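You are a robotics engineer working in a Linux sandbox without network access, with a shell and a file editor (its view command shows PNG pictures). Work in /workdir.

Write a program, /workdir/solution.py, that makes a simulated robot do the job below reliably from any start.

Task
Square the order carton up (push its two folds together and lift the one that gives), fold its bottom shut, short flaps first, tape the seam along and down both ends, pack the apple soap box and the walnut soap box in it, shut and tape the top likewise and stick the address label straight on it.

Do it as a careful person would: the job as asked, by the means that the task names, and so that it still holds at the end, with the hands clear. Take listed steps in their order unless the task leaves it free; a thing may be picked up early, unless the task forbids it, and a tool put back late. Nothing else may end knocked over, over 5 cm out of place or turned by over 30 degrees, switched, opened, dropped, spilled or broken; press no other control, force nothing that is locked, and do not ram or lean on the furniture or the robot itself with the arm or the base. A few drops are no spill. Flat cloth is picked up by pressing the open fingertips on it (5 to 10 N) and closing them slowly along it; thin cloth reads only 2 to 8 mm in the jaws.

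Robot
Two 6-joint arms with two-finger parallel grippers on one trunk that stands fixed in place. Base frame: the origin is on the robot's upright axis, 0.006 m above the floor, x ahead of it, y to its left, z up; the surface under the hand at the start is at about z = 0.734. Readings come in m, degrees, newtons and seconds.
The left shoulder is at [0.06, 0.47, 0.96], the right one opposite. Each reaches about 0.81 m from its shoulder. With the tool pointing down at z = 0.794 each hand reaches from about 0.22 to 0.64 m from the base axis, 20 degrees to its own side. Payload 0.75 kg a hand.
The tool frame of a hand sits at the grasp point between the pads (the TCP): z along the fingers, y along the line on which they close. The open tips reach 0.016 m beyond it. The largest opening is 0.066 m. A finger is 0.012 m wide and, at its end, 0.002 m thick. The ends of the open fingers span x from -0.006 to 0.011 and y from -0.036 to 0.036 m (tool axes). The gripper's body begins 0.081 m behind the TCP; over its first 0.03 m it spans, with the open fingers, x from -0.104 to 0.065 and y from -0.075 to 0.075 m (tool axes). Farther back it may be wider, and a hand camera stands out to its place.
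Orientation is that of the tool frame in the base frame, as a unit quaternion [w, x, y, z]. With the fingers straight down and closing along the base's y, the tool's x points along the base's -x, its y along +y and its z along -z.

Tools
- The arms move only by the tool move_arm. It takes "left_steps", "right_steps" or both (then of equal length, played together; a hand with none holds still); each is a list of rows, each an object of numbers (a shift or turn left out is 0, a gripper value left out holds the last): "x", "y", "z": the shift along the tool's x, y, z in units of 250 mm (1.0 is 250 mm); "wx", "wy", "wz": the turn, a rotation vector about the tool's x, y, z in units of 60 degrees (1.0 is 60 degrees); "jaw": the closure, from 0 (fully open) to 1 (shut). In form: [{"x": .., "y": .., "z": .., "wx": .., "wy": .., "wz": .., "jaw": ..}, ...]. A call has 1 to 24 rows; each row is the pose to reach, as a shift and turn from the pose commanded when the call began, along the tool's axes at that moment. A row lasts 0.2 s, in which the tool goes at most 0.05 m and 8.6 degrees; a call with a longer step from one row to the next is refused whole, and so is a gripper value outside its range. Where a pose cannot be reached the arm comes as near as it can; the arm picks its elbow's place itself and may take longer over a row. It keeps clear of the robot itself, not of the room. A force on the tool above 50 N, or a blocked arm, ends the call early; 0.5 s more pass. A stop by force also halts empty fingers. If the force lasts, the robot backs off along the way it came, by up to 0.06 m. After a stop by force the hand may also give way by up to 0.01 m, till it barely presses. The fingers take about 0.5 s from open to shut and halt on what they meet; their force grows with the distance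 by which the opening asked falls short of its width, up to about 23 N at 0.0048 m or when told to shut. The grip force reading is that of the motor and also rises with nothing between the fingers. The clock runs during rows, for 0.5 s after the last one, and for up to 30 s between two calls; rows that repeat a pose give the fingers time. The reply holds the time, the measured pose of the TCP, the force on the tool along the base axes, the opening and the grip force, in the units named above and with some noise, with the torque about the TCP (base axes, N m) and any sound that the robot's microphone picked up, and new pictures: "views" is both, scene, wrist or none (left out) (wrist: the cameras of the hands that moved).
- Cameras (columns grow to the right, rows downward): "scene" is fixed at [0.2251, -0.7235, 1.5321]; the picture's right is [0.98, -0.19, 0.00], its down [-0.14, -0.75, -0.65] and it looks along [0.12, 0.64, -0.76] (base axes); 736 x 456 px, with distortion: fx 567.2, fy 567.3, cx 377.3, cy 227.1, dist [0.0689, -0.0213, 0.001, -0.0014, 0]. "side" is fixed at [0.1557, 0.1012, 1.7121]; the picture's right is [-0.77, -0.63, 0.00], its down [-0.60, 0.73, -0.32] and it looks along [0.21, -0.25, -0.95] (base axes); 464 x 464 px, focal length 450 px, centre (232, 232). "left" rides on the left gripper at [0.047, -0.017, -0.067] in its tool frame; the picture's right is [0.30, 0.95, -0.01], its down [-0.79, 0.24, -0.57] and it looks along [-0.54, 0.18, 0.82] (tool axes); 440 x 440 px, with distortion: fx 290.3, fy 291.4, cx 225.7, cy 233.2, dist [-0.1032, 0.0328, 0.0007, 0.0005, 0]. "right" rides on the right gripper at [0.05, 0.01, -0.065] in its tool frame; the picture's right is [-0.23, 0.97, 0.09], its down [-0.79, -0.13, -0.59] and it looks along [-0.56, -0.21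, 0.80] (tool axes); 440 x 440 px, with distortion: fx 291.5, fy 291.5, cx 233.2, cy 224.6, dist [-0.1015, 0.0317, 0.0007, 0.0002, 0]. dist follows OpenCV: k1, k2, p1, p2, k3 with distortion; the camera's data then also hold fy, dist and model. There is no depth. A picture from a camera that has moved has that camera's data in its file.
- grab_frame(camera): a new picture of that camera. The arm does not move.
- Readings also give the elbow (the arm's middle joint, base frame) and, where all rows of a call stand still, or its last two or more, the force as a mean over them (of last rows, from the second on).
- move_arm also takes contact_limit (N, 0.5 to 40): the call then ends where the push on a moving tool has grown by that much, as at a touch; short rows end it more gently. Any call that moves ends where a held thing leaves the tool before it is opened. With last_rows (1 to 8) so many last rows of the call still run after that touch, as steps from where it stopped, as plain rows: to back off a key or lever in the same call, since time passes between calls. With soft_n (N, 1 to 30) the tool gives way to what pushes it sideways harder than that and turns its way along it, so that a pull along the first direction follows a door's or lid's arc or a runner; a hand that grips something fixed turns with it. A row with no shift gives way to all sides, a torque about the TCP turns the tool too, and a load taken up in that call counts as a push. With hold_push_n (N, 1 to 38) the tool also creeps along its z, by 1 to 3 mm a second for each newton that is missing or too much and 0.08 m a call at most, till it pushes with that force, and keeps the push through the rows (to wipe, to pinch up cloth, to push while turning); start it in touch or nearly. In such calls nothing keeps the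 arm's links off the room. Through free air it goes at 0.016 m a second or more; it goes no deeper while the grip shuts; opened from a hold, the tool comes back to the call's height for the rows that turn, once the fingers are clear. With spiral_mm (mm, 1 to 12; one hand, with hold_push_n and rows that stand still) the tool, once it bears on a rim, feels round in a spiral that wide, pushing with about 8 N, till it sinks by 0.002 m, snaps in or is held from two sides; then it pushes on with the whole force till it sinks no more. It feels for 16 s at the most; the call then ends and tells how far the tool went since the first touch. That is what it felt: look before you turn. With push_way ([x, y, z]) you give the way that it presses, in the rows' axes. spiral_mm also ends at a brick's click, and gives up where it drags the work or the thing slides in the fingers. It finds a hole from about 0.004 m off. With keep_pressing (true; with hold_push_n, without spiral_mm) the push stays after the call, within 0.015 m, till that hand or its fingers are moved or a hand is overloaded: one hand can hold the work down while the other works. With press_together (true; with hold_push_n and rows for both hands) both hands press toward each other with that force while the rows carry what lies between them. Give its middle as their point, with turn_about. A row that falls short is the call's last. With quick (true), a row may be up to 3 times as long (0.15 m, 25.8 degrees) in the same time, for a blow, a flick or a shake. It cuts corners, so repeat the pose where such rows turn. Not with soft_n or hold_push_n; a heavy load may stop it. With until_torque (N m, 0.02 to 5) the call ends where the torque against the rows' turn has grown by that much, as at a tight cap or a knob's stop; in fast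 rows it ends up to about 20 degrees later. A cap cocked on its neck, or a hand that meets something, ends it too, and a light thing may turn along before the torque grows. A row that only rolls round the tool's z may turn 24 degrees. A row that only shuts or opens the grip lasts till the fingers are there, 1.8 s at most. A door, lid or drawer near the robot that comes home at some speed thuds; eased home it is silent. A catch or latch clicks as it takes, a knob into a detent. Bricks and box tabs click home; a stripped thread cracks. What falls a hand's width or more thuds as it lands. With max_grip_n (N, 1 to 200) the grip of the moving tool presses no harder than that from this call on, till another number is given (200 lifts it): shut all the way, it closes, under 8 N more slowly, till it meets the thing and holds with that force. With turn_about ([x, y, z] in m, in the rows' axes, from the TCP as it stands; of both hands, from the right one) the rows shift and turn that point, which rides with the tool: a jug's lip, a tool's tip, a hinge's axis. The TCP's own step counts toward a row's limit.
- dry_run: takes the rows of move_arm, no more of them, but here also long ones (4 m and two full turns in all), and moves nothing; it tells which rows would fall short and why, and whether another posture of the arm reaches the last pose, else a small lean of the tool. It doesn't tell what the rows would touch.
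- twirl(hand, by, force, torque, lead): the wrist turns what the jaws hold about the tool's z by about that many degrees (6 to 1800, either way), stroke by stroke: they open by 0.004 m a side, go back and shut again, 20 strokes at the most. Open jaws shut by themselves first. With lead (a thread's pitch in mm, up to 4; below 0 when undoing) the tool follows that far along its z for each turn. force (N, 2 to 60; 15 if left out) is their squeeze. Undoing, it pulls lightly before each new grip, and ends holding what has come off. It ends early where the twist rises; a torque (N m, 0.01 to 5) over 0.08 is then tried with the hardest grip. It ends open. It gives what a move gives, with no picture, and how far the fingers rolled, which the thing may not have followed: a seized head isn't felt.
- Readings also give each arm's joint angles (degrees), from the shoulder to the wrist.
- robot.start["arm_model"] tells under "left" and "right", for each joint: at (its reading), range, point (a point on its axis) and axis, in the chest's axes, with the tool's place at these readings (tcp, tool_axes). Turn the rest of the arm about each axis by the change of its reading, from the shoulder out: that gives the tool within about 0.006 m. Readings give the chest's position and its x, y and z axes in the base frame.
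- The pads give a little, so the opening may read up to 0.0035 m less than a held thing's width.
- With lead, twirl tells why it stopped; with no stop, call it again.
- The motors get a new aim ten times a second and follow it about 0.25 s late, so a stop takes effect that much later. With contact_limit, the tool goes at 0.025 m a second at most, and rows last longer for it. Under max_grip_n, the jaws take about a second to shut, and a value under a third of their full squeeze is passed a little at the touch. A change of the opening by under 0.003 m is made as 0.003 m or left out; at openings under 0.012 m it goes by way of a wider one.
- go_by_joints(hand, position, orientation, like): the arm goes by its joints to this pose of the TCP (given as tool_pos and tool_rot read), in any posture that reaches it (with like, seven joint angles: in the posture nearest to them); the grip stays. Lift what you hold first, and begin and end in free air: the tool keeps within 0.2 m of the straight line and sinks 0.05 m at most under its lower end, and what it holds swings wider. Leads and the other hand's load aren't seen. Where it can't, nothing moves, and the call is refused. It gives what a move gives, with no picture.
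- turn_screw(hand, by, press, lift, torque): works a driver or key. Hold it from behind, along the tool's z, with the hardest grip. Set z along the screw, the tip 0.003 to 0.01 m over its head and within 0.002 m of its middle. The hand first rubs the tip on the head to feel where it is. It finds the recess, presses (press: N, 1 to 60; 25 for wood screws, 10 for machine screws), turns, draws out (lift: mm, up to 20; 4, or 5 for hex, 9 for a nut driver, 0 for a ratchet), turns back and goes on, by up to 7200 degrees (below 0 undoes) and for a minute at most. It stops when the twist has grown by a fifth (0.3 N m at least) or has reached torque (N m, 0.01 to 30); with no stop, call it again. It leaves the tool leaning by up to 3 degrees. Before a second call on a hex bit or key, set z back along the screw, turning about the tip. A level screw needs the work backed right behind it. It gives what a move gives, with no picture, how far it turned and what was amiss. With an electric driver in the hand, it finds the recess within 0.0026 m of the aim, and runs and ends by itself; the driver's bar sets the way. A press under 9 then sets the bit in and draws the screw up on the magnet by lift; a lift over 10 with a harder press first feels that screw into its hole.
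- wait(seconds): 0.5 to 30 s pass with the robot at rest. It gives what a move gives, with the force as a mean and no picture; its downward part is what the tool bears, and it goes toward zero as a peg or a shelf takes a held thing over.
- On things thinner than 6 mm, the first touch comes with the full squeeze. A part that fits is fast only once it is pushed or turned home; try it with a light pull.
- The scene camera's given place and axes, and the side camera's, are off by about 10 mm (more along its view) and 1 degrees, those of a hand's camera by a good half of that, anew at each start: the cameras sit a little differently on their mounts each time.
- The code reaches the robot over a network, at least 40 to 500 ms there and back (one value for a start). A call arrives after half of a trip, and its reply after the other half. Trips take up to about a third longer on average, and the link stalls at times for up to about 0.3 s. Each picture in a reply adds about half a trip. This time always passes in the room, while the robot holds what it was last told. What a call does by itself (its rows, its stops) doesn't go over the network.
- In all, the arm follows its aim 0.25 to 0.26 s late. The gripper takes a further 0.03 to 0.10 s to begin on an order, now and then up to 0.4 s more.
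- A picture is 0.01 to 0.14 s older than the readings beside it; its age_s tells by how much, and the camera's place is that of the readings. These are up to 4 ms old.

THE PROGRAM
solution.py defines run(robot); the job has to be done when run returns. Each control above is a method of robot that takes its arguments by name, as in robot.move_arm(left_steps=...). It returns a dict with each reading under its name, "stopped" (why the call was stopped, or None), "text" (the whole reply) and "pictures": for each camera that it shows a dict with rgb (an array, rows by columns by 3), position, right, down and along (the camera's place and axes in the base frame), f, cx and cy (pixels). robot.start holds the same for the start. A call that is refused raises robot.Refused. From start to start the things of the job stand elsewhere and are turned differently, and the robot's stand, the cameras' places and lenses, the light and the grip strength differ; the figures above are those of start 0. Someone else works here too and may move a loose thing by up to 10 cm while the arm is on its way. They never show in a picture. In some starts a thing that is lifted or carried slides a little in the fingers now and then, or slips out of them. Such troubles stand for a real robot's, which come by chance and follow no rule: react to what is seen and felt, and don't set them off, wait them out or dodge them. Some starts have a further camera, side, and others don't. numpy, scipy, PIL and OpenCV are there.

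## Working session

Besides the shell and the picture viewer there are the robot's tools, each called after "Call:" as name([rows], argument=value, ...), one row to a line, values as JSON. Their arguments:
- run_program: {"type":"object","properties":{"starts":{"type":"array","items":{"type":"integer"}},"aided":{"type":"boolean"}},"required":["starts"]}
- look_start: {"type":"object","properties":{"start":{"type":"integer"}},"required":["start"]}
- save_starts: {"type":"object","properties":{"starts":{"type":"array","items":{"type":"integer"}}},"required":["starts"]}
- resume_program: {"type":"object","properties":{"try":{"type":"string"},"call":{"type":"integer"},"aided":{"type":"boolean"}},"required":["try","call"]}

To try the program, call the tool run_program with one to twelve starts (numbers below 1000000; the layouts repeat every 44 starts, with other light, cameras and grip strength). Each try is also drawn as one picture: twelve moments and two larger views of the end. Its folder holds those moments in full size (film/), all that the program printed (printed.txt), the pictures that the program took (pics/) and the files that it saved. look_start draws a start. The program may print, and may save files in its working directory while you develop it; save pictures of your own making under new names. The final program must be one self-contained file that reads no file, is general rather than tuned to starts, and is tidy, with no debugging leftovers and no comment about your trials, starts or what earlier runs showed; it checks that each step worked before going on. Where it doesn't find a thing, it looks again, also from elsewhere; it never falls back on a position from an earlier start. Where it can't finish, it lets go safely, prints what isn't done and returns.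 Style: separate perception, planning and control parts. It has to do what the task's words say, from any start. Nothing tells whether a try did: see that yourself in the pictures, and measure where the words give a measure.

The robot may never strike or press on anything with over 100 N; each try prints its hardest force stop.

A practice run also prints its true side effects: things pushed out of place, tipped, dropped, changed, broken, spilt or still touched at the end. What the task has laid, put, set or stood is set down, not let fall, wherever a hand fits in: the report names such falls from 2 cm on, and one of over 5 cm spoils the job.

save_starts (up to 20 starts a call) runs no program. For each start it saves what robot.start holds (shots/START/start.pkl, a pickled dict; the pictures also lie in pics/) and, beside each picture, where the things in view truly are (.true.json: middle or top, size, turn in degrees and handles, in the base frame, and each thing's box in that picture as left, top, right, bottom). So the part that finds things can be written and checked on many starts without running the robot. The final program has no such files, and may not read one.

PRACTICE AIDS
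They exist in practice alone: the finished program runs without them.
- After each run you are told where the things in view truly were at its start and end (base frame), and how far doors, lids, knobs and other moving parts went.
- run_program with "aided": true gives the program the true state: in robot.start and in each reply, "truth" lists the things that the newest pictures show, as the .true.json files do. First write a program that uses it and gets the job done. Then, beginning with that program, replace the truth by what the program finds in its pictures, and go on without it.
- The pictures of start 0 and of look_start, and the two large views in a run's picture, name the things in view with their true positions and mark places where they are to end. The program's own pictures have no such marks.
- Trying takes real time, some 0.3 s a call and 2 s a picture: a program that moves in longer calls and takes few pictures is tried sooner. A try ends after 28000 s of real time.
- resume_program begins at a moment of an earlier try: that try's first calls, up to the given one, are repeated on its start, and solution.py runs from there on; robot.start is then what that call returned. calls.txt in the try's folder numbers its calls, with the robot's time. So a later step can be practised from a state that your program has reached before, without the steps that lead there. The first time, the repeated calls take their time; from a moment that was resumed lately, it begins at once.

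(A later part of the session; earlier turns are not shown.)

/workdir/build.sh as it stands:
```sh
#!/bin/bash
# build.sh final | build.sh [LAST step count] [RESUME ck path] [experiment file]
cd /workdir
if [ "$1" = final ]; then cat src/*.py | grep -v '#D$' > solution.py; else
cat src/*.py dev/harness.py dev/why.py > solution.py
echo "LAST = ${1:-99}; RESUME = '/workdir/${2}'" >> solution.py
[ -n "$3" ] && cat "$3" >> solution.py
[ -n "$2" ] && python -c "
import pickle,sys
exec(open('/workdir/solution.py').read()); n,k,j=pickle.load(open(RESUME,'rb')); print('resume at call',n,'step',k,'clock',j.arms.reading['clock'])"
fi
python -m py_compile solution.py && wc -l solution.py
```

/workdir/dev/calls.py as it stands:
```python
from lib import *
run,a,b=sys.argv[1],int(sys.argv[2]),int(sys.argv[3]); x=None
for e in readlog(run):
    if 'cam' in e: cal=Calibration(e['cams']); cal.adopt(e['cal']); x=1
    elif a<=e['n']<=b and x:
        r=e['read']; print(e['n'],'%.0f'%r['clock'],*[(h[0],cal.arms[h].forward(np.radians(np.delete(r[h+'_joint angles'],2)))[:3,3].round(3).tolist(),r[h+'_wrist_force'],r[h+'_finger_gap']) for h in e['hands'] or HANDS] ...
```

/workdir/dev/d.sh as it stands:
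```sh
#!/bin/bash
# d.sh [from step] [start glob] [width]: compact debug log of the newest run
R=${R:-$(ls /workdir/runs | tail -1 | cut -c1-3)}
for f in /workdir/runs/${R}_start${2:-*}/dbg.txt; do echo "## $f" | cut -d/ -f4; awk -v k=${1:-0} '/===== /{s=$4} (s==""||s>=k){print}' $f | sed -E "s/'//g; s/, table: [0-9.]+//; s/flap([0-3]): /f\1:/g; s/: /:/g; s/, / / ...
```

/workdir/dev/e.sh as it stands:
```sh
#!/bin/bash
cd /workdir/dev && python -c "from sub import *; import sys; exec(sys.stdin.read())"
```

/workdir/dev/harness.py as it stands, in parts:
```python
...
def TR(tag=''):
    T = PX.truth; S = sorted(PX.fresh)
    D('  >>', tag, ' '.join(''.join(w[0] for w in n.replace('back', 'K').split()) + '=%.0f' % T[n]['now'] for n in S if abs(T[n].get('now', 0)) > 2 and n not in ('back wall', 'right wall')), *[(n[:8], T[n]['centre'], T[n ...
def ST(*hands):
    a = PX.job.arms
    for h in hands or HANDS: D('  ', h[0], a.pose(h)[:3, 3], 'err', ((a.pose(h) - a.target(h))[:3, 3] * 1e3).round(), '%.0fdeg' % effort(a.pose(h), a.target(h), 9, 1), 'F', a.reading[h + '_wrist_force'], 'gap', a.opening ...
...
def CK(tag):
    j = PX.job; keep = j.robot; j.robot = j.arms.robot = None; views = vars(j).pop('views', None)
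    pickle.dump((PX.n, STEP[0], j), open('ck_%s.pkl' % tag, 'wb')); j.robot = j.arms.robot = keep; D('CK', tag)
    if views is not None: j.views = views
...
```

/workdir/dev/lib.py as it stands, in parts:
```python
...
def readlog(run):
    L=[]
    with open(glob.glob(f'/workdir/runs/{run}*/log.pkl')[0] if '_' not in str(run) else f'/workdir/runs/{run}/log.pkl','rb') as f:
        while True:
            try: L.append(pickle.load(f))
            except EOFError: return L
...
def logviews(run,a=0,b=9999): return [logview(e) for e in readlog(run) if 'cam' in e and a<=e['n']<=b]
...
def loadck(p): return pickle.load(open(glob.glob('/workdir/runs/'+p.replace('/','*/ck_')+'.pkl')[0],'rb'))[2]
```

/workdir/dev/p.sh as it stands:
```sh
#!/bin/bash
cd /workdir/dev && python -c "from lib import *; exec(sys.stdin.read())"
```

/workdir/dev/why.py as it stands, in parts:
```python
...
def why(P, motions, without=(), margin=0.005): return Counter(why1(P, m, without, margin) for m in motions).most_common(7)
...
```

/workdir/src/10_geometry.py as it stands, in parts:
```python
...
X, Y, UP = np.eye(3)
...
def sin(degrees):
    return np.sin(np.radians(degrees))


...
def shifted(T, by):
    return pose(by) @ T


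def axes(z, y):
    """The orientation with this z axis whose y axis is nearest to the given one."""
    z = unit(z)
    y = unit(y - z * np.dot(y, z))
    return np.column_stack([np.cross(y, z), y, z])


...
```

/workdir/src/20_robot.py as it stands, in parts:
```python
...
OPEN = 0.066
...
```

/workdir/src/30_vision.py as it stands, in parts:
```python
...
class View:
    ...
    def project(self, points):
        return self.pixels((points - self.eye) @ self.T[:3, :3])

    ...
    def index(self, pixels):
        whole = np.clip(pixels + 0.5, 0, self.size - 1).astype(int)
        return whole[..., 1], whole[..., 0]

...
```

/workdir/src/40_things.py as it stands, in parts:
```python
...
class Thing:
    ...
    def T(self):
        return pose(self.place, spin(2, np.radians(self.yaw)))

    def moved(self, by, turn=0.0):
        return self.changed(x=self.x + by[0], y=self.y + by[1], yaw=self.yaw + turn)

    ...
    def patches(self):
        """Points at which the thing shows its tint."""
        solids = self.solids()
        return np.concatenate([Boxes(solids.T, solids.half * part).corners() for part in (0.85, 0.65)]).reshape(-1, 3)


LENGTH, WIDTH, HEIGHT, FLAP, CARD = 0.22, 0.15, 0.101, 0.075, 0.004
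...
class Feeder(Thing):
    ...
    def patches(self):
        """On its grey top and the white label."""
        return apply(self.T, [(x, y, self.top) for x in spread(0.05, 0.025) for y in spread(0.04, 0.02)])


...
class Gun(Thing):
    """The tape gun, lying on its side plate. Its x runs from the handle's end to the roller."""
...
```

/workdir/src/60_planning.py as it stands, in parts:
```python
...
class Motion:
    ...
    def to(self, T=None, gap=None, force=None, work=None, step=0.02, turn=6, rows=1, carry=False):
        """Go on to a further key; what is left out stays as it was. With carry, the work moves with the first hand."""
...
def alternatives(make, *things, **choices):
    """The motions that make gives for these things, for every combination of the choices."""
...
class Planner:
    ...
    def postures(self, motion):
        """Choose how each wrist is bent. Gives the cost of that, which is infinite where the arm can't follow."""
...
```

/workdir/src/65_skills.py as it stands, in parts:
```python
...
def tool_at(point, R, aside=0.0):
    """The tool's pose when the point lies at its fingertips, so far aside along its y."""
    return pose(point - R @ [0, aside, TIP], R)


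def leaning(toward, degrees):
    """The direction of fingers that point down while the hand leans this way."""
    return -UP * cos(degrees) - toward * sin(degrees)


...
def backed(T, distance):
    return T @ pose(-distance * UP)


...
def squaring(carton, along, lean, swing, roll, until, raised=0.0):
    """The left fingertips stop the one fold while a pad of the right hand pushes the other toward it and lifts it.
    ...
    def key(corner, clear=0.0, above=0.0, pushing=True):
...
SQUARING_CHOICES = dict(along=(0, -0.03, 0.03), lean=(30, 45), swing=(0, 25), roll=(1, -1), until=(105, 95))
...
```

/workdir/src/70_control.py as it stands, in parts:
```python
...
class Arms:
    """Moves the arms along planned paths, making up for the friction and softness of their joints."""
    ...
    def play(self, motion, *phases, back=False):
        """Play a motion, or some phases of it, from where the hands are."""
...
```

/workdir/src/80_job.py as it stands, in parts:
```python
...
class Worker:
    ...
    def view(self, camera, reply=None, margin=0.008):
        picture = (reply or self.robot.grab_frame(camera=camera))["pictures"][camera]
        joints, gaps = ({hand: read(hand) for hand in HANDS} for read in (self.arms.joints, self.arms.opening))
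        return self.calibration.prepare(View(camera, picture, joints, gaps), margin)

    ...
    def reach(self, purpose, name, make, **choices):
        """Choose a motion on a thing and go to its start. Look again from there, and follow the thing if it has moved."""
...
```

```bash
cd /workdir && dev/e.sh <<'EOF'
sub(65,"(60, 4, 0), (90, 3, -3), (105, 2, -7), (135, 0, -9)]","(60, 4, 0), (78, 3, -6), (105, 1, -8), (135, -2, -9)]")
sub(65,"until < 90","until <= 60")
sub(65,"(40, 80), (0.012, OPEN","(40, 70), (0.012, OPEN")
cut(65,"        held = min(corner, until)","        push, lift =",'''        stop = foot - (LENGTH / 2 + 0.004 + CARD * sin(corner) + clear / 2) * u + 0.001 * UP
        left = tool_at(stop, axes(leaning(out, max(lean, min(corner, until) - 47)), roll * out))
''')
sub(65,"push * u - UP * np.interp(corner, (50, 65), (4, 0))","push * u - UP * np.interp(corner, (30, 60), (4, 1))")
sub(65,"left, forces[0] = shifted(backed(left, 0.05), 0.13 * UP * (corner > until + 1)), 0",
 "left = tool_at(stop + 0.16 * UP - 0.05 * u, axes(leaning(out, 25), roll * out))\n            forces[0] = 0")
sub(65,"until + 0.5, until + 1.5, 120, 137):\n        motion.to(**key(corner), step=0.02 if until < corner < 120 else 0.008)","until + 0.5, 100, 110, 120, 130, 137):\n        motion.to(**key(corner), step=0.02 if until < corner < 100 else 0.008)")
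sub(65,"0.02 * (lean - 30) + 0.015 * abs(swing) + 0.05 * (105 - until) * (not short)","0.02 * abs(lean - 30) + 0.015 * abs(swing) + 0.04 * (90 - until) * (not short)")
sub(65,"lean=(30, 45), swing=(0, 25), roll=(1, -1), until=(105, 95)","lean=(30, 24, 45), swing=(0, 25), roll=(1, -1), until=(90, 80)")
sub(65,"carton.moved(-0.005 * u * (not clear))","carton")
sub(65,"alternatives(squaring, goal, **SQUARING_CHOICES)","alternatives(squaring, goal.moved(0.012 * Y), **SQUARING_CHOICES)")
sub(65,"motions[-1].cost < 3.2","motions[-1].cost < 3.2")
EOF
dev/p.sh <<'EOF'
j=loadck('048/sq0'); print(why(j.planner,alternatives(squaring,j.things['carton'],**SQUARING_CHOICES),['carton']))
EOF
cat > dev/mock_more.py <<'EOF'
Arms.pose=Arms.target
EOF
cd dev; time G='goal|WHY|push|move|slide' python mock.py 0 3 2>&1 | sed -E 's/(slide the carton|push the tape gun aside|move the )//g; s/  +/ /g; s/0\./\./g; s/, /,/g' | cut -c1-260
```

```text
[('work-feeder p2', 22), ('jump', 22), ('l d405-feeder p2', 7), ('l d405-feeder p0', 5), ('l rail-walnut p2', 4), ('l rail-walnut p0', 4), ('l cam-feeder p2', 4)]
 0 8s cpu1 TROUBLE no room to square the carton up
 1 87s cpu2 goal [ .39 -.27 .73] [2.68] | apple soap [left,-1,20,0,.025] 1.36
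 2 86s cpu5 goal [ .39 -.13 .74] [1.07 2.31] | [20,1] .89 | [-.04,12,1] .96 | goal [ .39 -.13 .74] [1.87]
 3 97s cpu9 goal [ .35 -.08 .74] [.79 2.45] | walnut soap [left,-1,0,0,.025] .83 | [0,12,1] .79 | goal [ .35 -.08 .74] [2.04]
 4 116s cpu7 goal [ .37 -.1 .74] [1.31 2.62] | apple soap [left,-1,0,0,.025] .6 | walnut soap [left,1,0,0,.025] 1.23 | [-.04,28,1] 1.31 | goal [ .37 -.1 .74] [2.13]
 5 28s cpu3 goal [ .38 -.13 .73] [.98 2.55] | [20,1] 3.01 | WHY apple soap [(l finger-carton p0,66),(r reach p1,62),(r j1 p1,6),(r finger-carton p0,4),(jump,2),(l j3 p1,2),(l j5 p1,1)] | TROUBLE no way to apple soap
 6 117s cpu7 goal [ .36 -.18 .74] [1.28 2.37] | [20,1] 3.09 | apple soap [left,-1,0,0,.025] 2.15 | [-.04,28,1] 1.28 | goal [ .36 -.18 .74] [1.85]
 7 97s cpu9 goal [ .35 -.2 .75] [1.23 2.48] | apple soap [left,1,0,0,.045] 2.27 | [0,28,1] 1.23 | goal [ .35 -.2 .75] [1.95]
 8 88s cpu2 goal [ .47 -.08 .74] [3.16] | walnut soap [left,-1,0,0,.025] .73
 9 99s cpu7 goal [ .35 -.17 .74] [1.09 2.52] | walnut soap [left,1,0,0,.09] 1.78 | [0,28,1] 1.09 | goal [ .35 -.17 .74] [2.01]
10 125s cpu8 goal [ .35 -.15 .74] [1.03 2.74] | [20,1] 1.57 | walnut soap [left,-1,0,0,.09] 1.77 | [-.04,12,1] 1.19 | goal [ .35 -.15 .74] [2.32]
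11 118s cpu6 goal [ .36 -.05 .74] [.72 2.32] | [20,1] .89 | walnut soap [left,-1,0,0,.09] 3.06 | [0,12,1] .72 | goal [ .36 -.05 .74] [1.92]
12 100s cpu2 goal [ .42 -.27 .73] [2.83] | [10,-1] 2.13 | apple soap [left,-1,20,0,.025] 1.37
13 124s cpu3 goal [ .42 -.02 .74] [1.83] | [20,1] 2.22 | walnut soap [left,1,0,0,.025] 1.36 | apple soap [left,-1,0,0,.045] 3.4
14 132s cpu7 goal [ .37 -.15 .73] [1.2 2.56] | [20,1] 1.29 | apple soap [left,-1,0,0,.025] .68 | walnut soap [left,1,0,0,.025] 1.95 | [0,28,1] 1.28 | goal [ .37 -.15 .73] [2.03]
15 91s cpu3 goal [ .42 -.18 .75] [2.26] | walnut soap [left,1,20,0,.09] 3.08
16 107s cpu3 goal [ .35 -.2 .73] [2.32] | [20,1] 1.06 | walnut soap [left,1,0,0,.09] 1.57
17 102s cpu4 goal [ .38 -.15 .74] [1.83 1.89] | apple soap [left,1,0,10,.09] 3.06 | [-.04,44,1] 1.99 | goal [ .38 -.15 .74] [1.4]
18 8s cpu5 TROUBLE no room to square the carton up
19 8s cpu5 goal [ .37 -.16 .73] [1.23 2.55] | WHY walnut soap [(r reach p1,60),(l finger-feeder p0,48),(l finger-feeder p1,24),(r reach p0,12)] | TROUBLE no way to walnut soap
20 112s cpu6 goal [ .37 -.18 .74] [1.67 2.65] | [20,1] 1.49 | apple soap [left,-1,0,0,.025] 1.09 | [.04,28,1] 1.67 | goal [ .37 -.18 .74] [2.16]
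21 87s cpu2 goal [ .36 -.17 .73] [2.23] | apple soap [left,1,0,0,.025] 1.0
22 117s cpu5 goal [ .41 -.11 .74] [.91 2.47] | [20,1] 2.49 | apple soap [left,-1,0,0,.09] 1.28 | [-.04,12,1] .91 | goal [ .41 -.11 .74] [2.01]
23 138s cpu5 goal [ .36 -.15 .74] [2.04 2.23] | [20,1] 2.11 | walnut soap [left,-1,0,0,.025] 1.44 | apple soap [left,-1,0,0,.09] 1.48 | [-.04,44,1] 2.04 | goal [ .36 -.15 .74] [1.76]
24 90s cpu2 goal [ .35 -.16 .74] [2.17] | apple soap [left,1,0,0,.09] 1.34
25 113s cpu7 goal [ .38 -.13 .74] [.94 2.45] | [20,1] .53 | walnut soap [left,-1,0,0,.025] .7 | [-.04,12,1] 1.13 | goal [ .38 -.13 .74] [2.01]
26 25s cpu4 goal [ .38 -.09 .75] [.79 2.63] | [20,1] 2.84 | WHY apple soap [(r reach p0,72),(l finger-walnut p0,56),(l finger-feeder p0,11),(jump,2),(l j5 p1,1),(l j5 p2,1),(l j3 p1,1)] | TROUBLE no way to apple soap
27 107s cpu3 goal [ .41 -.14 .74] [2.77] | [20,1] 1.49 | apple soap [left,1,0,10,.09] 3.83
28 108s cpu3 goal [ .39 -.15 .74] [1.84] | apple soap [left,-1,0,0,.025] 1.46 | walnut soap [left,1,0,10,.025] 1.56
29 8s cpu1 TROUBLE no room to square the carton up
30 27s cpu3 goal [ .41 -.12 .74] [1.64 2.39] | apple soap [left,1,0,0,.025] 1.19 | WHY walnut soap [(l reach p0,72),(r reach p0,60),(r reach p1,12)] | TROUBLE no way to walnut soap
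31 42s cpu2 goal [ .44 -.24 .74] [2.62] | [20,-1] 1.87 | walnut soap [left,1,20,0,.025] 1.8 | WHY apple soap [(l reach p0,48),(r reach p1,48),(r reach p0,24),(l j1 p0,12),(l d405-feeder p0,6),(l cam-feeder p1,5),(l finger-feeder p1,1)] | TROUBLE no way to appl
32 101s cpu4 goal [ .36 -.11 .74] [.77 2.06] | walnut soap [left,-1,0,0,.09] 2.56 | [0,12,1] .77 | goal [ .36 -.11 .74] [1.63]
33 103s cpu3 goal [ .38 -.11 .74] [2.13] | apple soap [left,-1,0,0,.025] .62 | walnut soap [left,1,20,0,.025] 1.82
34 119s cpu5 goal [ .36 -.15 .75] [1.52 2.66] | apple soap [left,1,0,0,.025] .65 | walnut soap [left,1,0,0,.09] 1.84 | [-.04,28,1] 1.52 | goal [ .36 -.15 .75] [2.15]
35 122s cpu7 goal [ .37 -.13 .73] [1.48 2.34] | [20,1] 2.49 | apple soap [left,1,0,0,.09] 2.17 | [.04,28,1] 1.48 | goal [ .37 -.13 .73] [1.86]
36 8s cpu2 goal [ .47 -.1 .74] [3.] | WHY walnut soap [(l finger-feeder p0,72),(r reach p0,72)] | TROUBLE no way to walnut soap
37 105s cpu3 goal [ .4 -.07 .74] [1.91] | [20,1] 1.56 | walnut soap [left,-1,0,0,.045] 1.2
38 88s cpu2 goal [ .42 -.11 .75] [2.] | walnut soap [left,1,0,0,.09] 1.92
39 103s cpu3 goal [ .44 -.17 .75] [2.82] | [20,1] 1.92 | apple soap [left,1,0,0,.025] 1.24
real	1m27.681s
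user	2m51.448s
sys	0m0.586s
```

```bash
cd /workdir
./build.sh 3
```

```text
1755 solution.py
```

Call:
run_program(starts=[3,6], aided=true)

```text
start 3: the program ran to its end; ended at 210 s after 133 calls; force stops 0; side effects: order box right is still touched; order box back is still touched; order box left is still touched; picture: runs/049_start3/film.png
truly, at the start (base frame, m): order carton middle [0.403, -0.085, 0.739], turned -82.0 degrees; apple soap box middle [0.366, 0.352, 0.752], turned -157.0 degrees; order carton inside top [0.359, -0.091, 0.816], turned -82.0 degrees; walnut soap box middle [0.364, 0.217, 0.752], turned 119.0 degrees; address label middle [0.533, 0.14, 0.813], turned -75.0 degrees; order carton left bottom flap middle [0.314, -0.062, 0.746], turned to 0.0 degrees (shut 90.0, open 0.0); order carton left wall middle [0.398, -0.05, 0.746], turned to 2.0 degrees (shut 90.0, open 0.0); order carton front bottom flap middle [0.316, -0.098, 0.739], turned to 0.0 degrees (shut 90.0, open 0.0); order carton left top flap middle [0.482, -0.038, 0.746], turned to 0.0 degrees (shut 90.0, open 0.0); order carton front top flap middle [0.491, -0.072, 0.739], turned to 0.0 degrees (shut 90.0, open 0.0); order carton back bottom flap middle [0.337, -0.246, 0.748], turned to 0.0 degrees (shut 90.0, open 0.0); order carton back wall middle [0.425, -0.233, 0.748], turned to 178.0 degrees (shut 90.0, open 0.0); label feeder middle [0.558, 0.146, 0.775], turned -75.0 degrees; order carton right bottom flap middle [0.346, -0.28, 0.742], turned to -0.0 degrees (shut 90.0, open 0.0); order carton right wall middle [0.43, -0.268, 0.742], turned to 2.0 degrees (shut 90.0, open 0.0); order carton back top flap middle [0.513, -0.22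, 0.748], turned to 0.0 degrees (shut 90.0, open 0.0)
truly, at the end (base frame, m): order carton middle [0.351, -0.037, 0.74], turned -85.0 degrees; apple soap box middle [0.366, 0.352, 0.752], turned -157.0 degrees; order carton inside top [0.308, -0.041, 0.818], turned -85.0 degrees; walnut soap box middle [0.54, 0.317, 0.752], turned 119.0 degrees; address label middle [0.533, 0.14, 0.813], turned -75.0 degrees; order carton left wall middle [0.345, 0.048, 0.813], turned to 69.4 degrees (shut 90.0, open 0.0); order carton right wall middle [0.366, -0.174, 0.812], turned to 69.4 degrees (shut 90.0, open 0.0); order carton back wall middle [0.359, -0.089, 0.884], turned to 110.6 degrees (shut 90.0, open 0.0); order carton left bottom flap middle [0.26, 0.04, 0.815], turned to 0.0 degrees (shut 90.0, open 0.0); order carton left top flap middle [0.429, 0.057, 0.812], turned to 0.0 degrees (shut 90.0, open 0.0); order carton right bottom flap middle [0.281, -0.182, 0.813], turned to -0.0 degrees (shut 90.0, open 0.0); order carton right top flap middle [0.45, -0.166, 0.81], turned to -0.0 degrees (shut 90.0, open 0.0); order carton back bottom flap middle [0.271, -0.097, 0.886], turned to 0.0 degrees (shut 90.0, open 0.0); order carton back top flap middle [0.448, -0.08, 0.883], turned to 0.0 degrees (shut 90.0, open 0.0); order carton front bottom flap middle [0.263, -0.045, 0.742], turned to 0.2 degrees (shut 90.0, open 0.0); order carton front top flap middle [0.44, -0.028, 0.739], turned to 1.3 degrees (shut 90.0, open 0.0)
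truly, parts that move: order carton left bottom flap turns from 90 (shut) to 0 (open) degrees: 0 at the start, 0 to 0 on the way, 0 at the end; order carton left wall turns from 90 (shut) to 0 (open) degrees: 2 at the start, 2 to 69.4 on the way, 69.4 at the end; order carton front bottom flap turns from 90 (shut) to 0 (open) degrees: 0 at the start, 0 to 0.2 on the way, 0.2 at the end; order carton left top flap turns from 90 (shut) to 0 (open) degrees: 0 at the start, 0 to 0 on the way, 0 at the end; order carton front top flap turns from 90 (shut) to 0 (open) degrees: 0 at the start, 0 to 1.3 on the way, 1.3 at the end; order carton back bottom flap turns from 90 (shut) to 0 (open) degrees: 0 at the start, 0 to 0 on the way, 0 at the end; order carton back wall turns from 90 (shut) to 0 (open) degrees: 178 at the start, 110.6 to 178 on the way, 110.6 at the end; order carton right bottom flap turns from 90 (shut) to 0 (open) degrees: -0 at the start, -0 to -0 on the way, -0 at the end
FAILED in step 2 Trouble('stopped in row 24 (left hand): the arm was blocked (hand on something outside); the commanded pose is now the measured one')
clock 210 calls 133 cpu 30

start 6: the program ran to its end; ended at 149 s after 75 calls; force stops 0; side effects: none; picture: runs/049_start6/film.png
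truly, at the start (base frame, m): order carton middle [0.386, -0.133, 0.744], turned -97.0 degrees; apple soap box middle [0.368, 0.043, 0.757], turned -89.0 degrees; order carton inside top [0.342, -0.127, 0.82], turned -97.0 degrees; walnut soap box middle [0.308, 0.154, 0.757], turned 71.0 degrees; address label middle [0.511, 0.099, 0.817], turned -94.0 degrees; order carton left bottom flap middle [0.306, -0.087, 0.75], turned to 0.0 degrees (shut 90.0, open 0.0); order carton front bottom flap middle [0.298, -0.122, 0.744], turned to 0.0 degrees (shut 90.0, open 0.0); order carton left wall middle [0.391, -0.098, 0.75], turned to 2.0 degrees (shut 90.0, open 0.0); order carton back bottom flap middle [0.278, -0.27, 0.753], turned to 0.0 degrees (shut 90.0, open 0.0); order carton back wall middle [0.366, -0.282, 0.753], turned to 178.0 degrees (shut 90.0, open 0.0); order carton left top flap middle [0.475, -0.109, 0.75], turned to 0.0 degrees (shut 90.0, open 0.0); order carton front top flap middle [0.474, -0.145, 0.744], turned to 0.0 degrees (shut 90.0, open 0.0); order carton right bottom flap middle [0.278, -0.306, 0.746], turned to -0.0 degrees (shut 90.0, open 0.0); order carton right wall middle [0.362, -0.317, 0.746], turned to 2.0 degrees (shut 90.0, open 0.0); order carton back top flap middle [0.455, -0.293, 0.753], turned to 0.0 degrees (shut 90.0, open 0.0); label feeder middle [0.537, 0.097, 0.779], turned -94.0 degrees
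truly, at the end (base frame, m): order carton middle [0.386, -0.133, 0.744], turned -97.0 degrees; apple soap box middle [0.368, 0.043, 0.757], turned -89.0 degrees; order carton inside top [0.342, -0.127, 0.82], turned -97.0 degrees; walnut soap box middle [0.308, 0.154, 0.757], turned 71.0 degrees; address label middle [0.511, 0.099, 0.817], turned -94.0 degrees; red tape gun middle [0.376, -0.535, 0.771], turned 60.0 degrees; order carton right bottom flap middle [0.278, -0.306, 0.746], turned to -0.0 degrees (shut 90.0, open 0.0); order carton right wall middle [0.362, -0.317, 0.746], turned to 2.0 degrees (shut 90.0, open 0.0); order carton back bottom flap middle [0.278, -0.27, 0.753], turned to 0.0 degrees (shut 90.0, open 0.0); order carton back wall middle [0.366, -0.282, 0.753], turned to 178.0 degrees (shut 90.0, open 0.0); order carton right top flap middle [0.446, -0.328, 0.746], turned to -0.0 degrees (shut 90.0, open 0.0); order carton back top flap middle [0.455, -0.293, 0.753], turned to 0.0 degrees (shut 90.0, open 0.0)
truly, parts that move: order carton left bottom flap turns from 90 (shut) to 0 (open) degrees: 0 at the start, 0 to 0 on the way, 0 at the end; order carton front bottom flap turns from 90 (shut) to 0 (open) degrees: 0 at the start, 0 to 0 on the way, 0 at the end; order carton left wall turns from 90 (shut) to 0 (open) degrees: 2 at the start, 2 to 2 on the way, 2 at the end; order carton back bottom flap turns from 90 (shut) to 0 (open) degrees: 0 at the start, 0 to 0 on the way, 0 at the end; order carton back wall turns from 90 (shut) to 0 (open) degrees: 178 at the start, 178 to 178 on the way, 178 at the end; order carton left top flap turns from 90 (shut) to 0 (open) degrees: 0 at the start, 0 to 0 on the way, 0 at the end; order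 carton front top flap turns from 90 (shut) to 0 (open) degrees: 0 at the start, 0 to 0 on the way, 0 at the end; order carton right bottom flap turns from 90 (shut) to 0 (open) degrees: -0 at the start, -0 to -0 on the way, -0 at the end
FAILED in step 0 Trouble('not to be found: leaflet, gun')
clock 149 calls 75 cpu 22
```

```bash
cd /workdir && dev/d.sh 1 '*' 170 | grep -v CK
```

```text
049_start3
52 98s ===== 1 make room
52 98s goal [ .353 -.084 .738] [np.float64(.7888112535376909) np.float64(2.465221030607658)]
52 98s move the walnut soap {hand:left side:-1 lean:0 tilt:0 height:.025} .836
56 117s see walnut {x:.364 y:.216 yaw:-61.3} agr [(.72 82) (.86 5) (.49 62)] res .75 err [-. -1. 1.] -.3
60 124s grip .054
61 129s l [.54 .319 .758] err [-. -1. -1.] 1deg F [-.4 -.9 5.3] gap .054
66 131s see walnut {x:.54 y:.316 yaw:-60.6 cost:.4} agr [(.69 80) (.85 3) (.53 62)] res .78 err [-. -1. 1.] .4
68 136s slide the carton {along:0 lean:12 roll:1} .789
74 143s see carton {x:.403 y:-.084 yaw:-81.6} agr [(.8 162) (.91 159) (.67 27) (.66 43)] res .98 err [. 1. 1.] .4
84 155s see carton {x:.357 y:-.083 yaw:-85.1} agr [(.8 179) (.91 146) (.64 27) (.71 43)] res .98 err [-. 1. 1.] -.1
84 155s goal [ .357 -.083 .738] [np.float64(2.124029283229361)]
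84 155s ===== 2 square the carton up
84 155s square the carton up {along:0 lean:24 swing:0 roll:1 until:60 raised:.0} .456
90 159s see carton {x:.356 y:-.084 yaw:-84.7} agr [(.85 138) (.89 170) (.75 40) (.67 44)] res .99 err [-1. . 1.] .3
98 168s l [.344 .041 .754] err [-. -1. 2.] 0deg F [-2.8 2.3 9.6] gap .0
98 168s r [ .38 -.329 .774] err [ 2. -. 1.] 0deg F [.5 -.4 1.8] gap .066
100 176s l [.343 .034 .753] err [-1. -4. 1.] 0deg F [3.7 -1.4 -2.0] gap .0
100 176s r [ .377 -.28 .87 ] err [2. 2. 6.] 1deg F [.2 -4.9 -3.7] gap .066
104 176s >> lw=42 (order ca [.362 -.083 .739] -86.0 0)
104 176s wider -.004
106 182s l [.342 .036 .752] err [-2. -3. .] 0deg F [2.7 -2.1 -7.8] gap .0
106 182s r [ .371 -.237 .905] err [1. 5. 7.] 2deg F [3.8 -.5 -1.6] gap .066
110 182s >> lw=62 (order ca [.36 -.082 .741] -86.0 0)
115 186s see carton {x:.361 y:-.079 yaw:-85.8 corner:22.0 f0:-.3 f1:.3 f2:-2.4 f3:-1.5} agr [(.76 154) (.82 173) (.54 15) (.66 66)] res .99 err [1. . 1.] .2
115 186s >> lw=22 (order ca [.36 -.079 .739] -86.0 0)
115 186s square the carton up {along:0 lean:30 swing:0 roll:1 until:90} 2.19
121 191s see carton {x:.36 y:-.079 yaw:-85.9 corner:22.2 f0:.2 f1:.3 f2:-2.9 f3:-2.1} agr [(.75 137) (.84 190) (.8 20) (.57 58)] res .99 err [-. . 1.] .1
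127 199s l [.35 .051 .753] err [-. 2. 1.] 0deg F [-4.3 7.1 10.2] gap .0
127 199s r [ .376 -.311 .807] err [-. -. -1.] 0deg F [.0 1.3 2.1] gap .066
128 204s l [.35 .044 .752] err [-1. -1. 1.] 0deg F [-1.3 4.8 1.1] gap .0
128 204s r [ .373 -.269 .852] err [-. 7. 3.] 1deg F [-.1 -3.2 -2.4] gap .066
132 204s >> lw=41 (order ca [.36 -.075 .739] -85.0 0)
132 204s wider -.006
133 204s ! stopped in row 24 (left hand):the arm was blocked (hand on something outside); the commanded pose is now the measured one 
133 210s Traceback (most recent call last):
 File "solution.py" line 1722 in run
 ~~~~^^
 File "solution.py" line 1633 in square
 self.arms.play(motion 2)
 ~~~~~~~~~~~~~~^^^^^^^^^^^
 File "solution.py" line 1366 in play
 self.follow(tracks)
 ~~~~~~~~~~~^^^^^^^^
 File "solution.py" line 1319 in follow
 rows = rows[self.send(hands rows[:24] **options):]
 ~~~~~~~~~^^^^^^^^^^^^^^^^^^^^^^^^^^^^^
 File "solution.py" line 1337 in send
 raise (Slipped if "left the tool" in stopped else Trouble)(stopped)
sol.Trouble:stopped in row 24 (left hand):the arm was blocked (hand on something outside); the commanded pose is now the measured one

049_start6
```

```bash
cd /workdir && sed -i 's#| sed -E#| grep -E "^[0-9]+ [0-9]+s |Error|Trouble:" | sed -E#; s#s/'"'"'//g;#s/'"'"'//g; s/np.float64//g; s/(\\.[0-9]{3})[0-9]+/\\1/g;#' dev/d.sh; dev/d.sh 0 6 170 | grep -E 'gun|leaf'; ls runs/049_start3/film | tail -4; python - <<'EOF'
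import cv2,glob,numpy as np
F=sorted(glob.glob('/workdir/runs/049_start3/film/*'))[-2:]
A=[cv2.imread(f) for f in F]; A=[cv2.resize(a,(int(a.shape[1]*420/a.shape[0]),420)) for a in A]
g=cv2.imread(sorted(glob.glob('/workdir/runs/049_start6/d*gun.jpg'))[0]); l=cv2.imread(sorted(glob.glob('/workdir/runs/049_start6/d*leaflet.jpg'))[0])
a=np.hstack(A); b=np.hstack([g[:,:500],g[:,-500:],l[:,:500]]); b=cv2.resize(b,(a.shape[1],a.shape[1]//3))
cv2.imwrite('/workdir/pics/m.png',np.vstack([a,b]))
EOF
```

```text
55 106s see leaflet {x:.745 y:-.279 yaw:-96.0} agr [(.52 120) (.47 115) (.15 5) (.5 29) (.27 52)] res .61
55 106s see gun {x:.385 y:-.534 yaw:81.2} agr [(.14 88) (.63 94) (.0 0) (.0 0) (.41 153)] res .17 err [9. 1. .] 21.2
65 130s see leaflet {x:.758 y:-.269 yaw:-93.6} agr [(.56 120) (.36 117) (.0 5) (.06 32) (.09 51) (.0 0) (.1 33) (.31 20)] res .70
65 130s see gun {x:.372 y:-.533 yaw:63.3} agr [(.19 80) (.74 92) (.0 0) (.0 0) (.55 150) (.0 0) (.82 19) (.73 96)] res .12 err [-4. 2. .] 3.3
75 149s see leaflet {x:.733 y:-.27 yaw:-91.7} agr [(.07 120) (.48 117) (.77 7) (.96 29) (.53 52) (.0 0) (.34 36) (.6 22) (.0 0) (.89 10) (.46 22)] res .59
75 149s see gun {x:.246 y:-.713 yaw:38.6} agr [(.0 0) (.0 0) (.0 0) (.0 0) (.13 36) (.0 0) (.0 0) (.0 26) (.0 0) (.0 0) (.08 54)] res .00 err [-130. -178. .] -21.4
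sol.Trouble:not to be found:leaflet gun
08_155s.png
09_176s.png
10_191s.png
11_210s.png
```

View /workdir/pics/m.png

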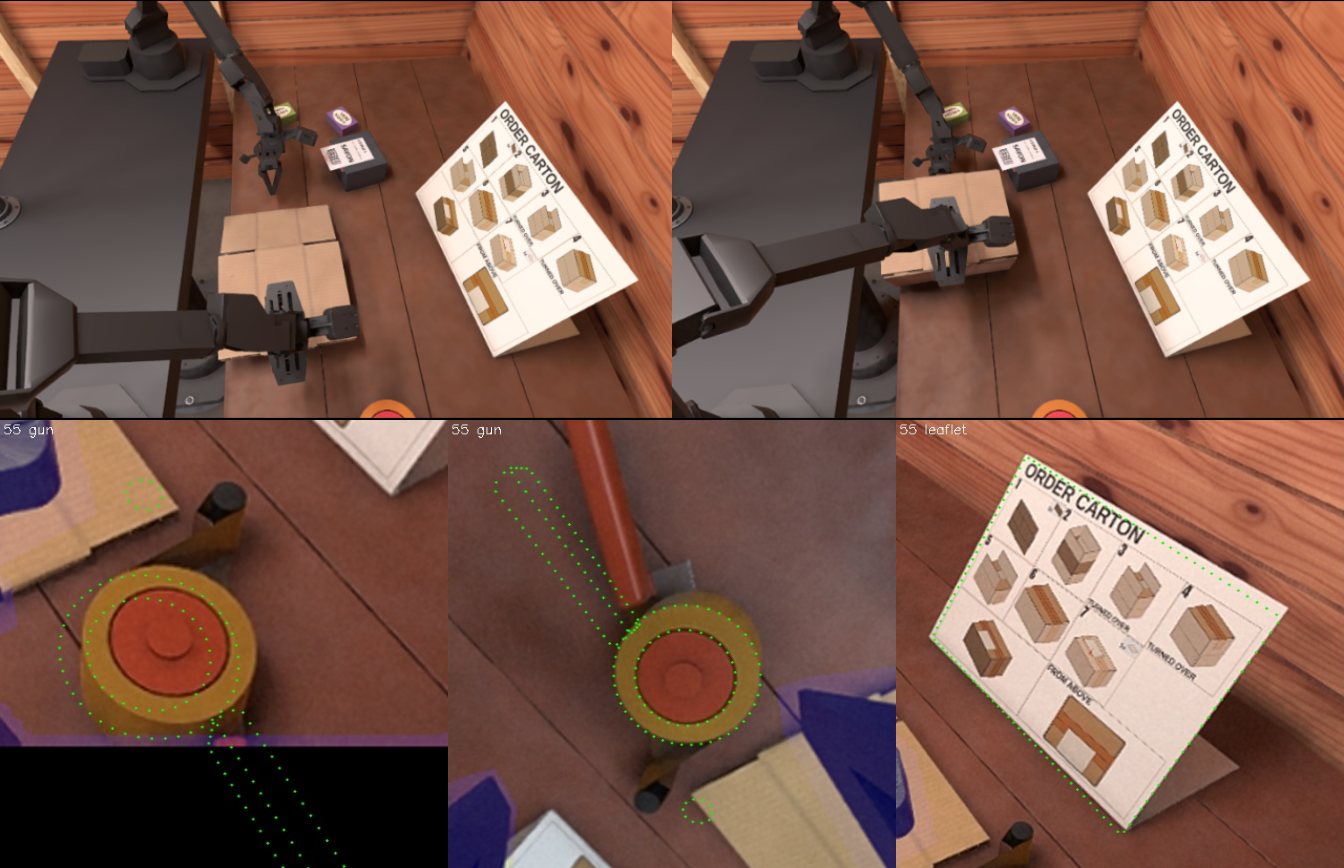

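```bash
cd /workdir/dev && python calls.py 049_start3 126 134; ./p.sh <<'EOF'
L=readlog('049_start3')
for e in L:
    if e['n'] in (128,133): print(e['read']['left_joint angles'],e['read']['right_joint angles'])
j=loadck('049_start3/sq0'); m=squaring(j.things['carton'],0,30,0,1,90); j.planner.postures(m)
for k,q in zip(m.keys,m.q[0]):
    if k.phase==2: print(np.degrees(q).round(),k.T[0][:3,3].round(3))
V=logviews('049_start6',40,56); g=Gun(.376,-.535,60,V[-1].things['carton'].table)
for v in V:
    t=np.log(cv2.GaussianBlur(v.rgb.astype(np.float32),(0,0),1)+15); at=v.index(v.project(g.patches())); c=v.clear[at]; t=t[at][c]
    tb=np.log(v.rgb[v.index(v.project(np.array([.5,-.5,.74])))]+15.)
    if len(t): print(v.name,len(t),np.median(t[:,1]-t[:,0]).round(2),np.median(t[:,2]-t[:,1]).round(2),'table',np.diff(tb).round(2))
EOF
```

```text
126 198 ('l', [0.35, 0.052, 0.752], [-4.6, 6.4, 10.8], 0.0) ('r', [0.376, -0.31, 0.809], [1.2, 0.1, 2.2], 0.066) 
127 199 ('r', [0.376, -0.311, 0.807], [0.0, 1.3, 2.1], 0.066) 
128 204 ('l', [0.349, 0.043, 0.752], [-1.3, 4.8, 1.1], 0.0) ('r', [0.373, -0.267, 0.852], [-0.1, -3.2, -2.4], 0.066) 
133 210 ('l', [0.338, 0.082, 0.754], [1.1, -0.2, -0.7], 0.0) ('r', [0.365, -0.169, 0.891], [0.3, -1.0, 0.4], 0.066) stopped in row 24 (left hand): the arm was blocked (hand on 
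[50.5, 39.6, 0.0, 100.2, 45.5, 21.9, 8.3] [23.9, 12.7, 0.0, 120.0, 25.8, 44.4, 1.2]
[46.8, 36.0, 0.0, 108.1, 54.9, 24.2, -0.9] [38.4, 15.1, 0.0, 106.4, 18.1, 50.6, 23.8]
[ 50.  40. 100.  45.  21.   8.] [0.352 0.045 0.752]
[ 50.  40. 100.  45.  21.   8.] [0.351 0.046 0.752]
[ 50.  40. 101.  45.  21.   8.] [0.351 0.046 0.752]
[ 50.  40. 101.  46.  21.   8.] [0.351 0.046 0.752]
[ 49.  39. 104.  65.  20. -12.] [0.351 0.047 0.751]
[ 47.  40. 108.  94.  24. -42.] [0.351 0.049 0.75 ]
[ 47.  34. 109.  75.  23. -22.] [0.351 0.058 0.782]
[ 47.  28. 109.  55.  24.  -2.] [0.35  0.067 0.815]
[ 47.  23. 107.  38.  29.  15.] [0.349 0.077 0.847]
[ 47.  19. 105.  27.  36.  27.] [0.349 0.086 0.88 ]
[ 48.  16. 102.  19.  44.  35.] [0.348 0.095 0.912]
[ 48.  16. 102.  19.  44.  35.] [0.348 0.095 0.912]
[ 48.  16. 102.  19.  44.  35.] [0.348 0.095 0.912]
[ 48.  16. 102.  19.  44.  35.] [0.348 0.094 0.912]
[ 48.  16. 102.  19.  44.  35.] [0.348 0.094 0.912]
[ 48.  16. 102.  19.  44.  35.] [0.348 0.094 0.912]
right 16 -0.75 -0.36 table [-0.28 -0.36]
scene 8 -0.85 -0.37 table [-0.45 -0.2 ]
side 8 -0.82 -0.24 table [-0.37 -0.04]
right 16 -0.77 -0.3 table [-0.33 -0.1 ]
```

```bash
cd /workdir && cat >> dev/harness.py <<'EOF'
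def STEPWISE(job, motion, *phases, every=1, cams=('scene',)):
    keys = [k for k in motion.keys if k.phase in phases or not phases]
    for i in range(0, len(keys), every):
        m = copy.copy(motion); m.keys = keys[i:i + every]; job.arms.play(m); ST(*motion.hands); [job.view(c) for c in cams]; TR()
EOF
cat > /tmp/x.py <<'EOF'
def experiment(job):
    motion = job.reach("square the carton up", "carton", squaring, **SQUARING_CHOICES)
    job.arms.play(motion, 0, 1); CK('a')
    STEPWISE(job, motion, 2, cams=('left', 'side'))
EOF
./build.sh 0 runs/049_start3/ck_sq0.pkl /tmp/x.py
```

```text
resume at call 115 step 2 clock 186.5
1763 solution.py
```

Call:
resume_program(try="049_start3", call=115, aided=true)

```text
start 3: the program ran to its end; ended at 215 s after 34 calls; force stops 0; side effects: order box right is still touched; order box back is still touched; order box left is still touched; picture: runs/050_start3/film.png
truly, at the start (base frame, m): order carton middle [0.403, -0.085, 0.739], turned -82.0 degrees; apple soap box middle [0.366, 0.352, 0.752], turned -157.0 degrees; order carton inside top [0.359, -0.091, 0.816], turned -82.0 degrees; walnut soap box middle [0.364, 0.217, 0.752], turned 119.0 degrees; address label middle [0.533, 0.14, 0.813], turned -75.0 degrees; order carton left bottom flap middle [0.314, -0.062, 0.746], turned to 0.0 degrees (shut 90.0, open 0.0); order carton left wall middle [0.398, -0.05, 0.746], turned to 2.0 degrees (shut 90.0, open 0.0); order carton front bottom flap middle [0.316, -0.098, 0.739], turned to 0.0 degrees (shut 90.0, open 0.0); order carton left top flap middle [0.482, -0.038, 0.746], turned to 0.0 degrees (shut 90.0, open 0.0); order carton front top flap middle [0.491, -0.072, 0.739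], turned to 0.0 degrees (shut 90.0, open 0.0); order carton back bottom flap middle [0.337, -0.246, 0.748], turned to 0.0 degrees (shut 90.0, open 0.0); order carton back wall middle [0.425, -0.233, 0.748], turned to 178.0 degrees (shut 90.0, open 0.0); label feeder middle [0.558, 0.146, 0.775], turned -75.0 degrees; order carton right bottom flap middle [0.346, -0.28, 0.742], turned to -0.0 degrees (shut 90.0, open 0.0); order carton right wall middle [0.43, -0.268, 0.742], turned to 2.0 degrees (shut 90.0, open 0.0); order carton back top flap middle [0.513, -0.22, 0.748], turned to 0.0 degrees (shut 90.0, open 0.0)
truly, at the end (base frame, m): order carton middle [0.354, -0.037, 0.74], turned -84.0 degrees; apple soap box middle [0.366, 0.352, 0.752], turned -157.0 degrees; walnut soap box middle [0.54, 0.317, 0.752], turned 119.0 degrees; address label middle [0.533, 0.14, 0.813], turned -75.0 degrees; order carton left wall middle [0.346, 0.049, 0.814], turned to 70.7 degrees (shut 90.0, open 0.0); order carton right wall middle [0.368, -0.173, 0.811], turned to 70.7 degrees (shut 90.0, open 0.0); order carton back wall middle [0.36, -0.087, 0.885], turned to 109.3 degrees (shut 90.0, open 0.0); order carton left bottom flap middle [0.262, 0.041, 0.814], turned to 0.0 degrees (shut 90.0, open 0.0); order carton left top flap middle [0.431, 0.057, 0.813], turned to 0.0 degrees (shut 90.0, open 0.0); order carton right bottom flap middle [0.284, -0.182, 0.812], turned to -0.0 degrees (shut 90.0, open 0.0); order carton back bottom flap middle [0.272, -0.096, 0.885], turned to 0.0 degrees (shut 90.0, open 0.0); order carton right top flap middle [0.453, -0.165, 0.811], turned to -0.0 degrees (shut 90.0, open 0.0); order carton back top flap middle [0.448, -0.078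, 0.885], turned to 0.0 degrees (shut 90.0, open 0.0); order carton front bottom flap middle [0.266, -0.046, 0.74], turned to 0.2 degrees (shut 90.0, open 0.0); order carton front top flap middle [0.443, -0.028, 0.74], turned to 1.3 degrees (shut 90.0, open 0.0); label feeder middle [0.558, 0.146, 0.775], turned -75.0 degrees
truly, parts that move: order carton left bottom flap turns from 90 (shut) to 0 (open) degrees: 0 at the start, 0 to 0 on the way, 0 at the end; order carton left wall turns from 90 (shut) to 0 (open) degrees: 2 at the start, 2 to 77.2 on the way, 70.7 at the end; order carton front bottom flap turns from 90 (shut) to 0 (open) degrees: 0 at the start, 0 to 0.2 on the way, 0.2 at the end; order carton left top flap turns from 90 (shut) to 0 (open) degrees: 0 at the start, 0 to 0 on the way, 0 at the end; order carton front top flap turns from 90 (shut) to 0 (open) degrees: 0 at the start, 0 to 1.4 on the way, 1.3 at the end; order carton back bottom flap turns from 90 (shut) to 0 (open) degrees: 0 at the start, 0 to 0 on the way, 0 at the end; order carton back wall turns from 90 (shut) to 0 (open) degrees: 178 at the start, 102.9 to 178 on the way, 109.3 at the end; order carton right bottom flap turns from 90 (shut) to 0 (open) degrees: -0 at the start, -0 to -0 on the way, -0 at the end
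FAILED in step 2 Trouble('stopped in row 2 (left hand): the arm was blocked (hand on something outside); the commanded pose is now the measured one')
clock 214 calls 149 cpu 2
```

```bash
cd /workdir && dev/d.sh 0 '*' 150 | tail -54
```

```text
050_start3
115 187s square the carton up {along:0 lean:30 swing:0 roll:1 until:90} 2.19
121 190s see carton {x:.36 y:-.079 yaw:-85.9 corner:22.2 f0:.1 f1:.3 f2:-2.8 f3:-2.1} agr [(.73 141) (.84 191) (.78 20) (.57 58)] res .98 err [-. . 1.
127 202s CK a
128 204s l [.354 .045 .753] err [ 3. -. 1.] 0deg F [2.1 3.2 6.0] gap .0
128 204s r [ .371 -.251 .868] err [-2. 6. 2.] 1deg F [.3 -3.6 -3.5] gap .066
130 204s >> lw=51 (order ca [.361 -.074 .74] -86.0 0)
131 206s l [.353 .045 .752] err [ 2. -. .] 0deg F [2.2 1.5 2.1] gap .0
131 206s r [ .369 -.234 .878] err [-3. 5. 1.] 1deg F [-.4 -2.2 -3.3] gap .066
133 206s >> lw=58 (order ca [.361 -.074 .74] -86.0 0)
134 207s l [.352 .044 .752] err [ 1. -2. .] 0deg F [2.9 -1.1 -2.6] gap .0
134 207s r [ .367 -.217 .887] err [-3. 4. .] 0deg F [-4.9 -6.0 1.1] gap .066
136 207s >> lw=66 (order ca [.36 -.075 .74] -86.0 0)
137 208s l [.352 .045 .752] err [ 1. -1. .] 0deg F [3.3 -1.4 -3.8] gap .0
137 208s r [ .368 -.207 .891] err [-. -4. -2.] 1deg F [-5.5 -11.5 8.3] gap .066
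139 208s >> lw=70 (order ca [.361 -.075 .74] -86.0 0)
140 210s l [.352 .046 .752] err [ 1. -1. 1.] 0deg F [4.4 -3.6 -5.7] gap .0
140 210s r [ .372 -.199 .895] err [ 4. -14. -1.] 2deg F [-6.8 -18.8 12.9] gap .067
142 210s >> lw=72 (order ca [.364 -.074 .741] -84.0 1)
143 212s l [.352 .049 .751] err [ 1. -. 1.] 0deg F [-.3 3.0 5.9] gap .0
143 212s r [ .377 -.185 .901] err [ 11. -18. 2.] 3deg F [-5.8 -21.1 18.6] gap .067
145 212s >> lw=77 (order ca [.366 -.071 .742] -83.0 1)
146 213s l [.346 .071 .752] err [ -4. 13. -31.] 4deg F [8.6 -3.5 -22.7] gap .0
146 213s r [ .367 -.168 .898] err [ 1. -2. -.] 0deg F [-3.0 -7.9 9.1] gap .066
148 213s >> lw=75 (order ca [.356 -.049 .74] -85.0 1)
149 213s ! stopped in row 2 (left hand):the arm was blocked (hand on something outside); the commanded pose is now the measured one 
149 214s Traceback (most recent call last):
sol.Trouble:stopped in row 2 (left hand):the arm was blocked (hand on something outside); the commanded pose is now the measured one
```

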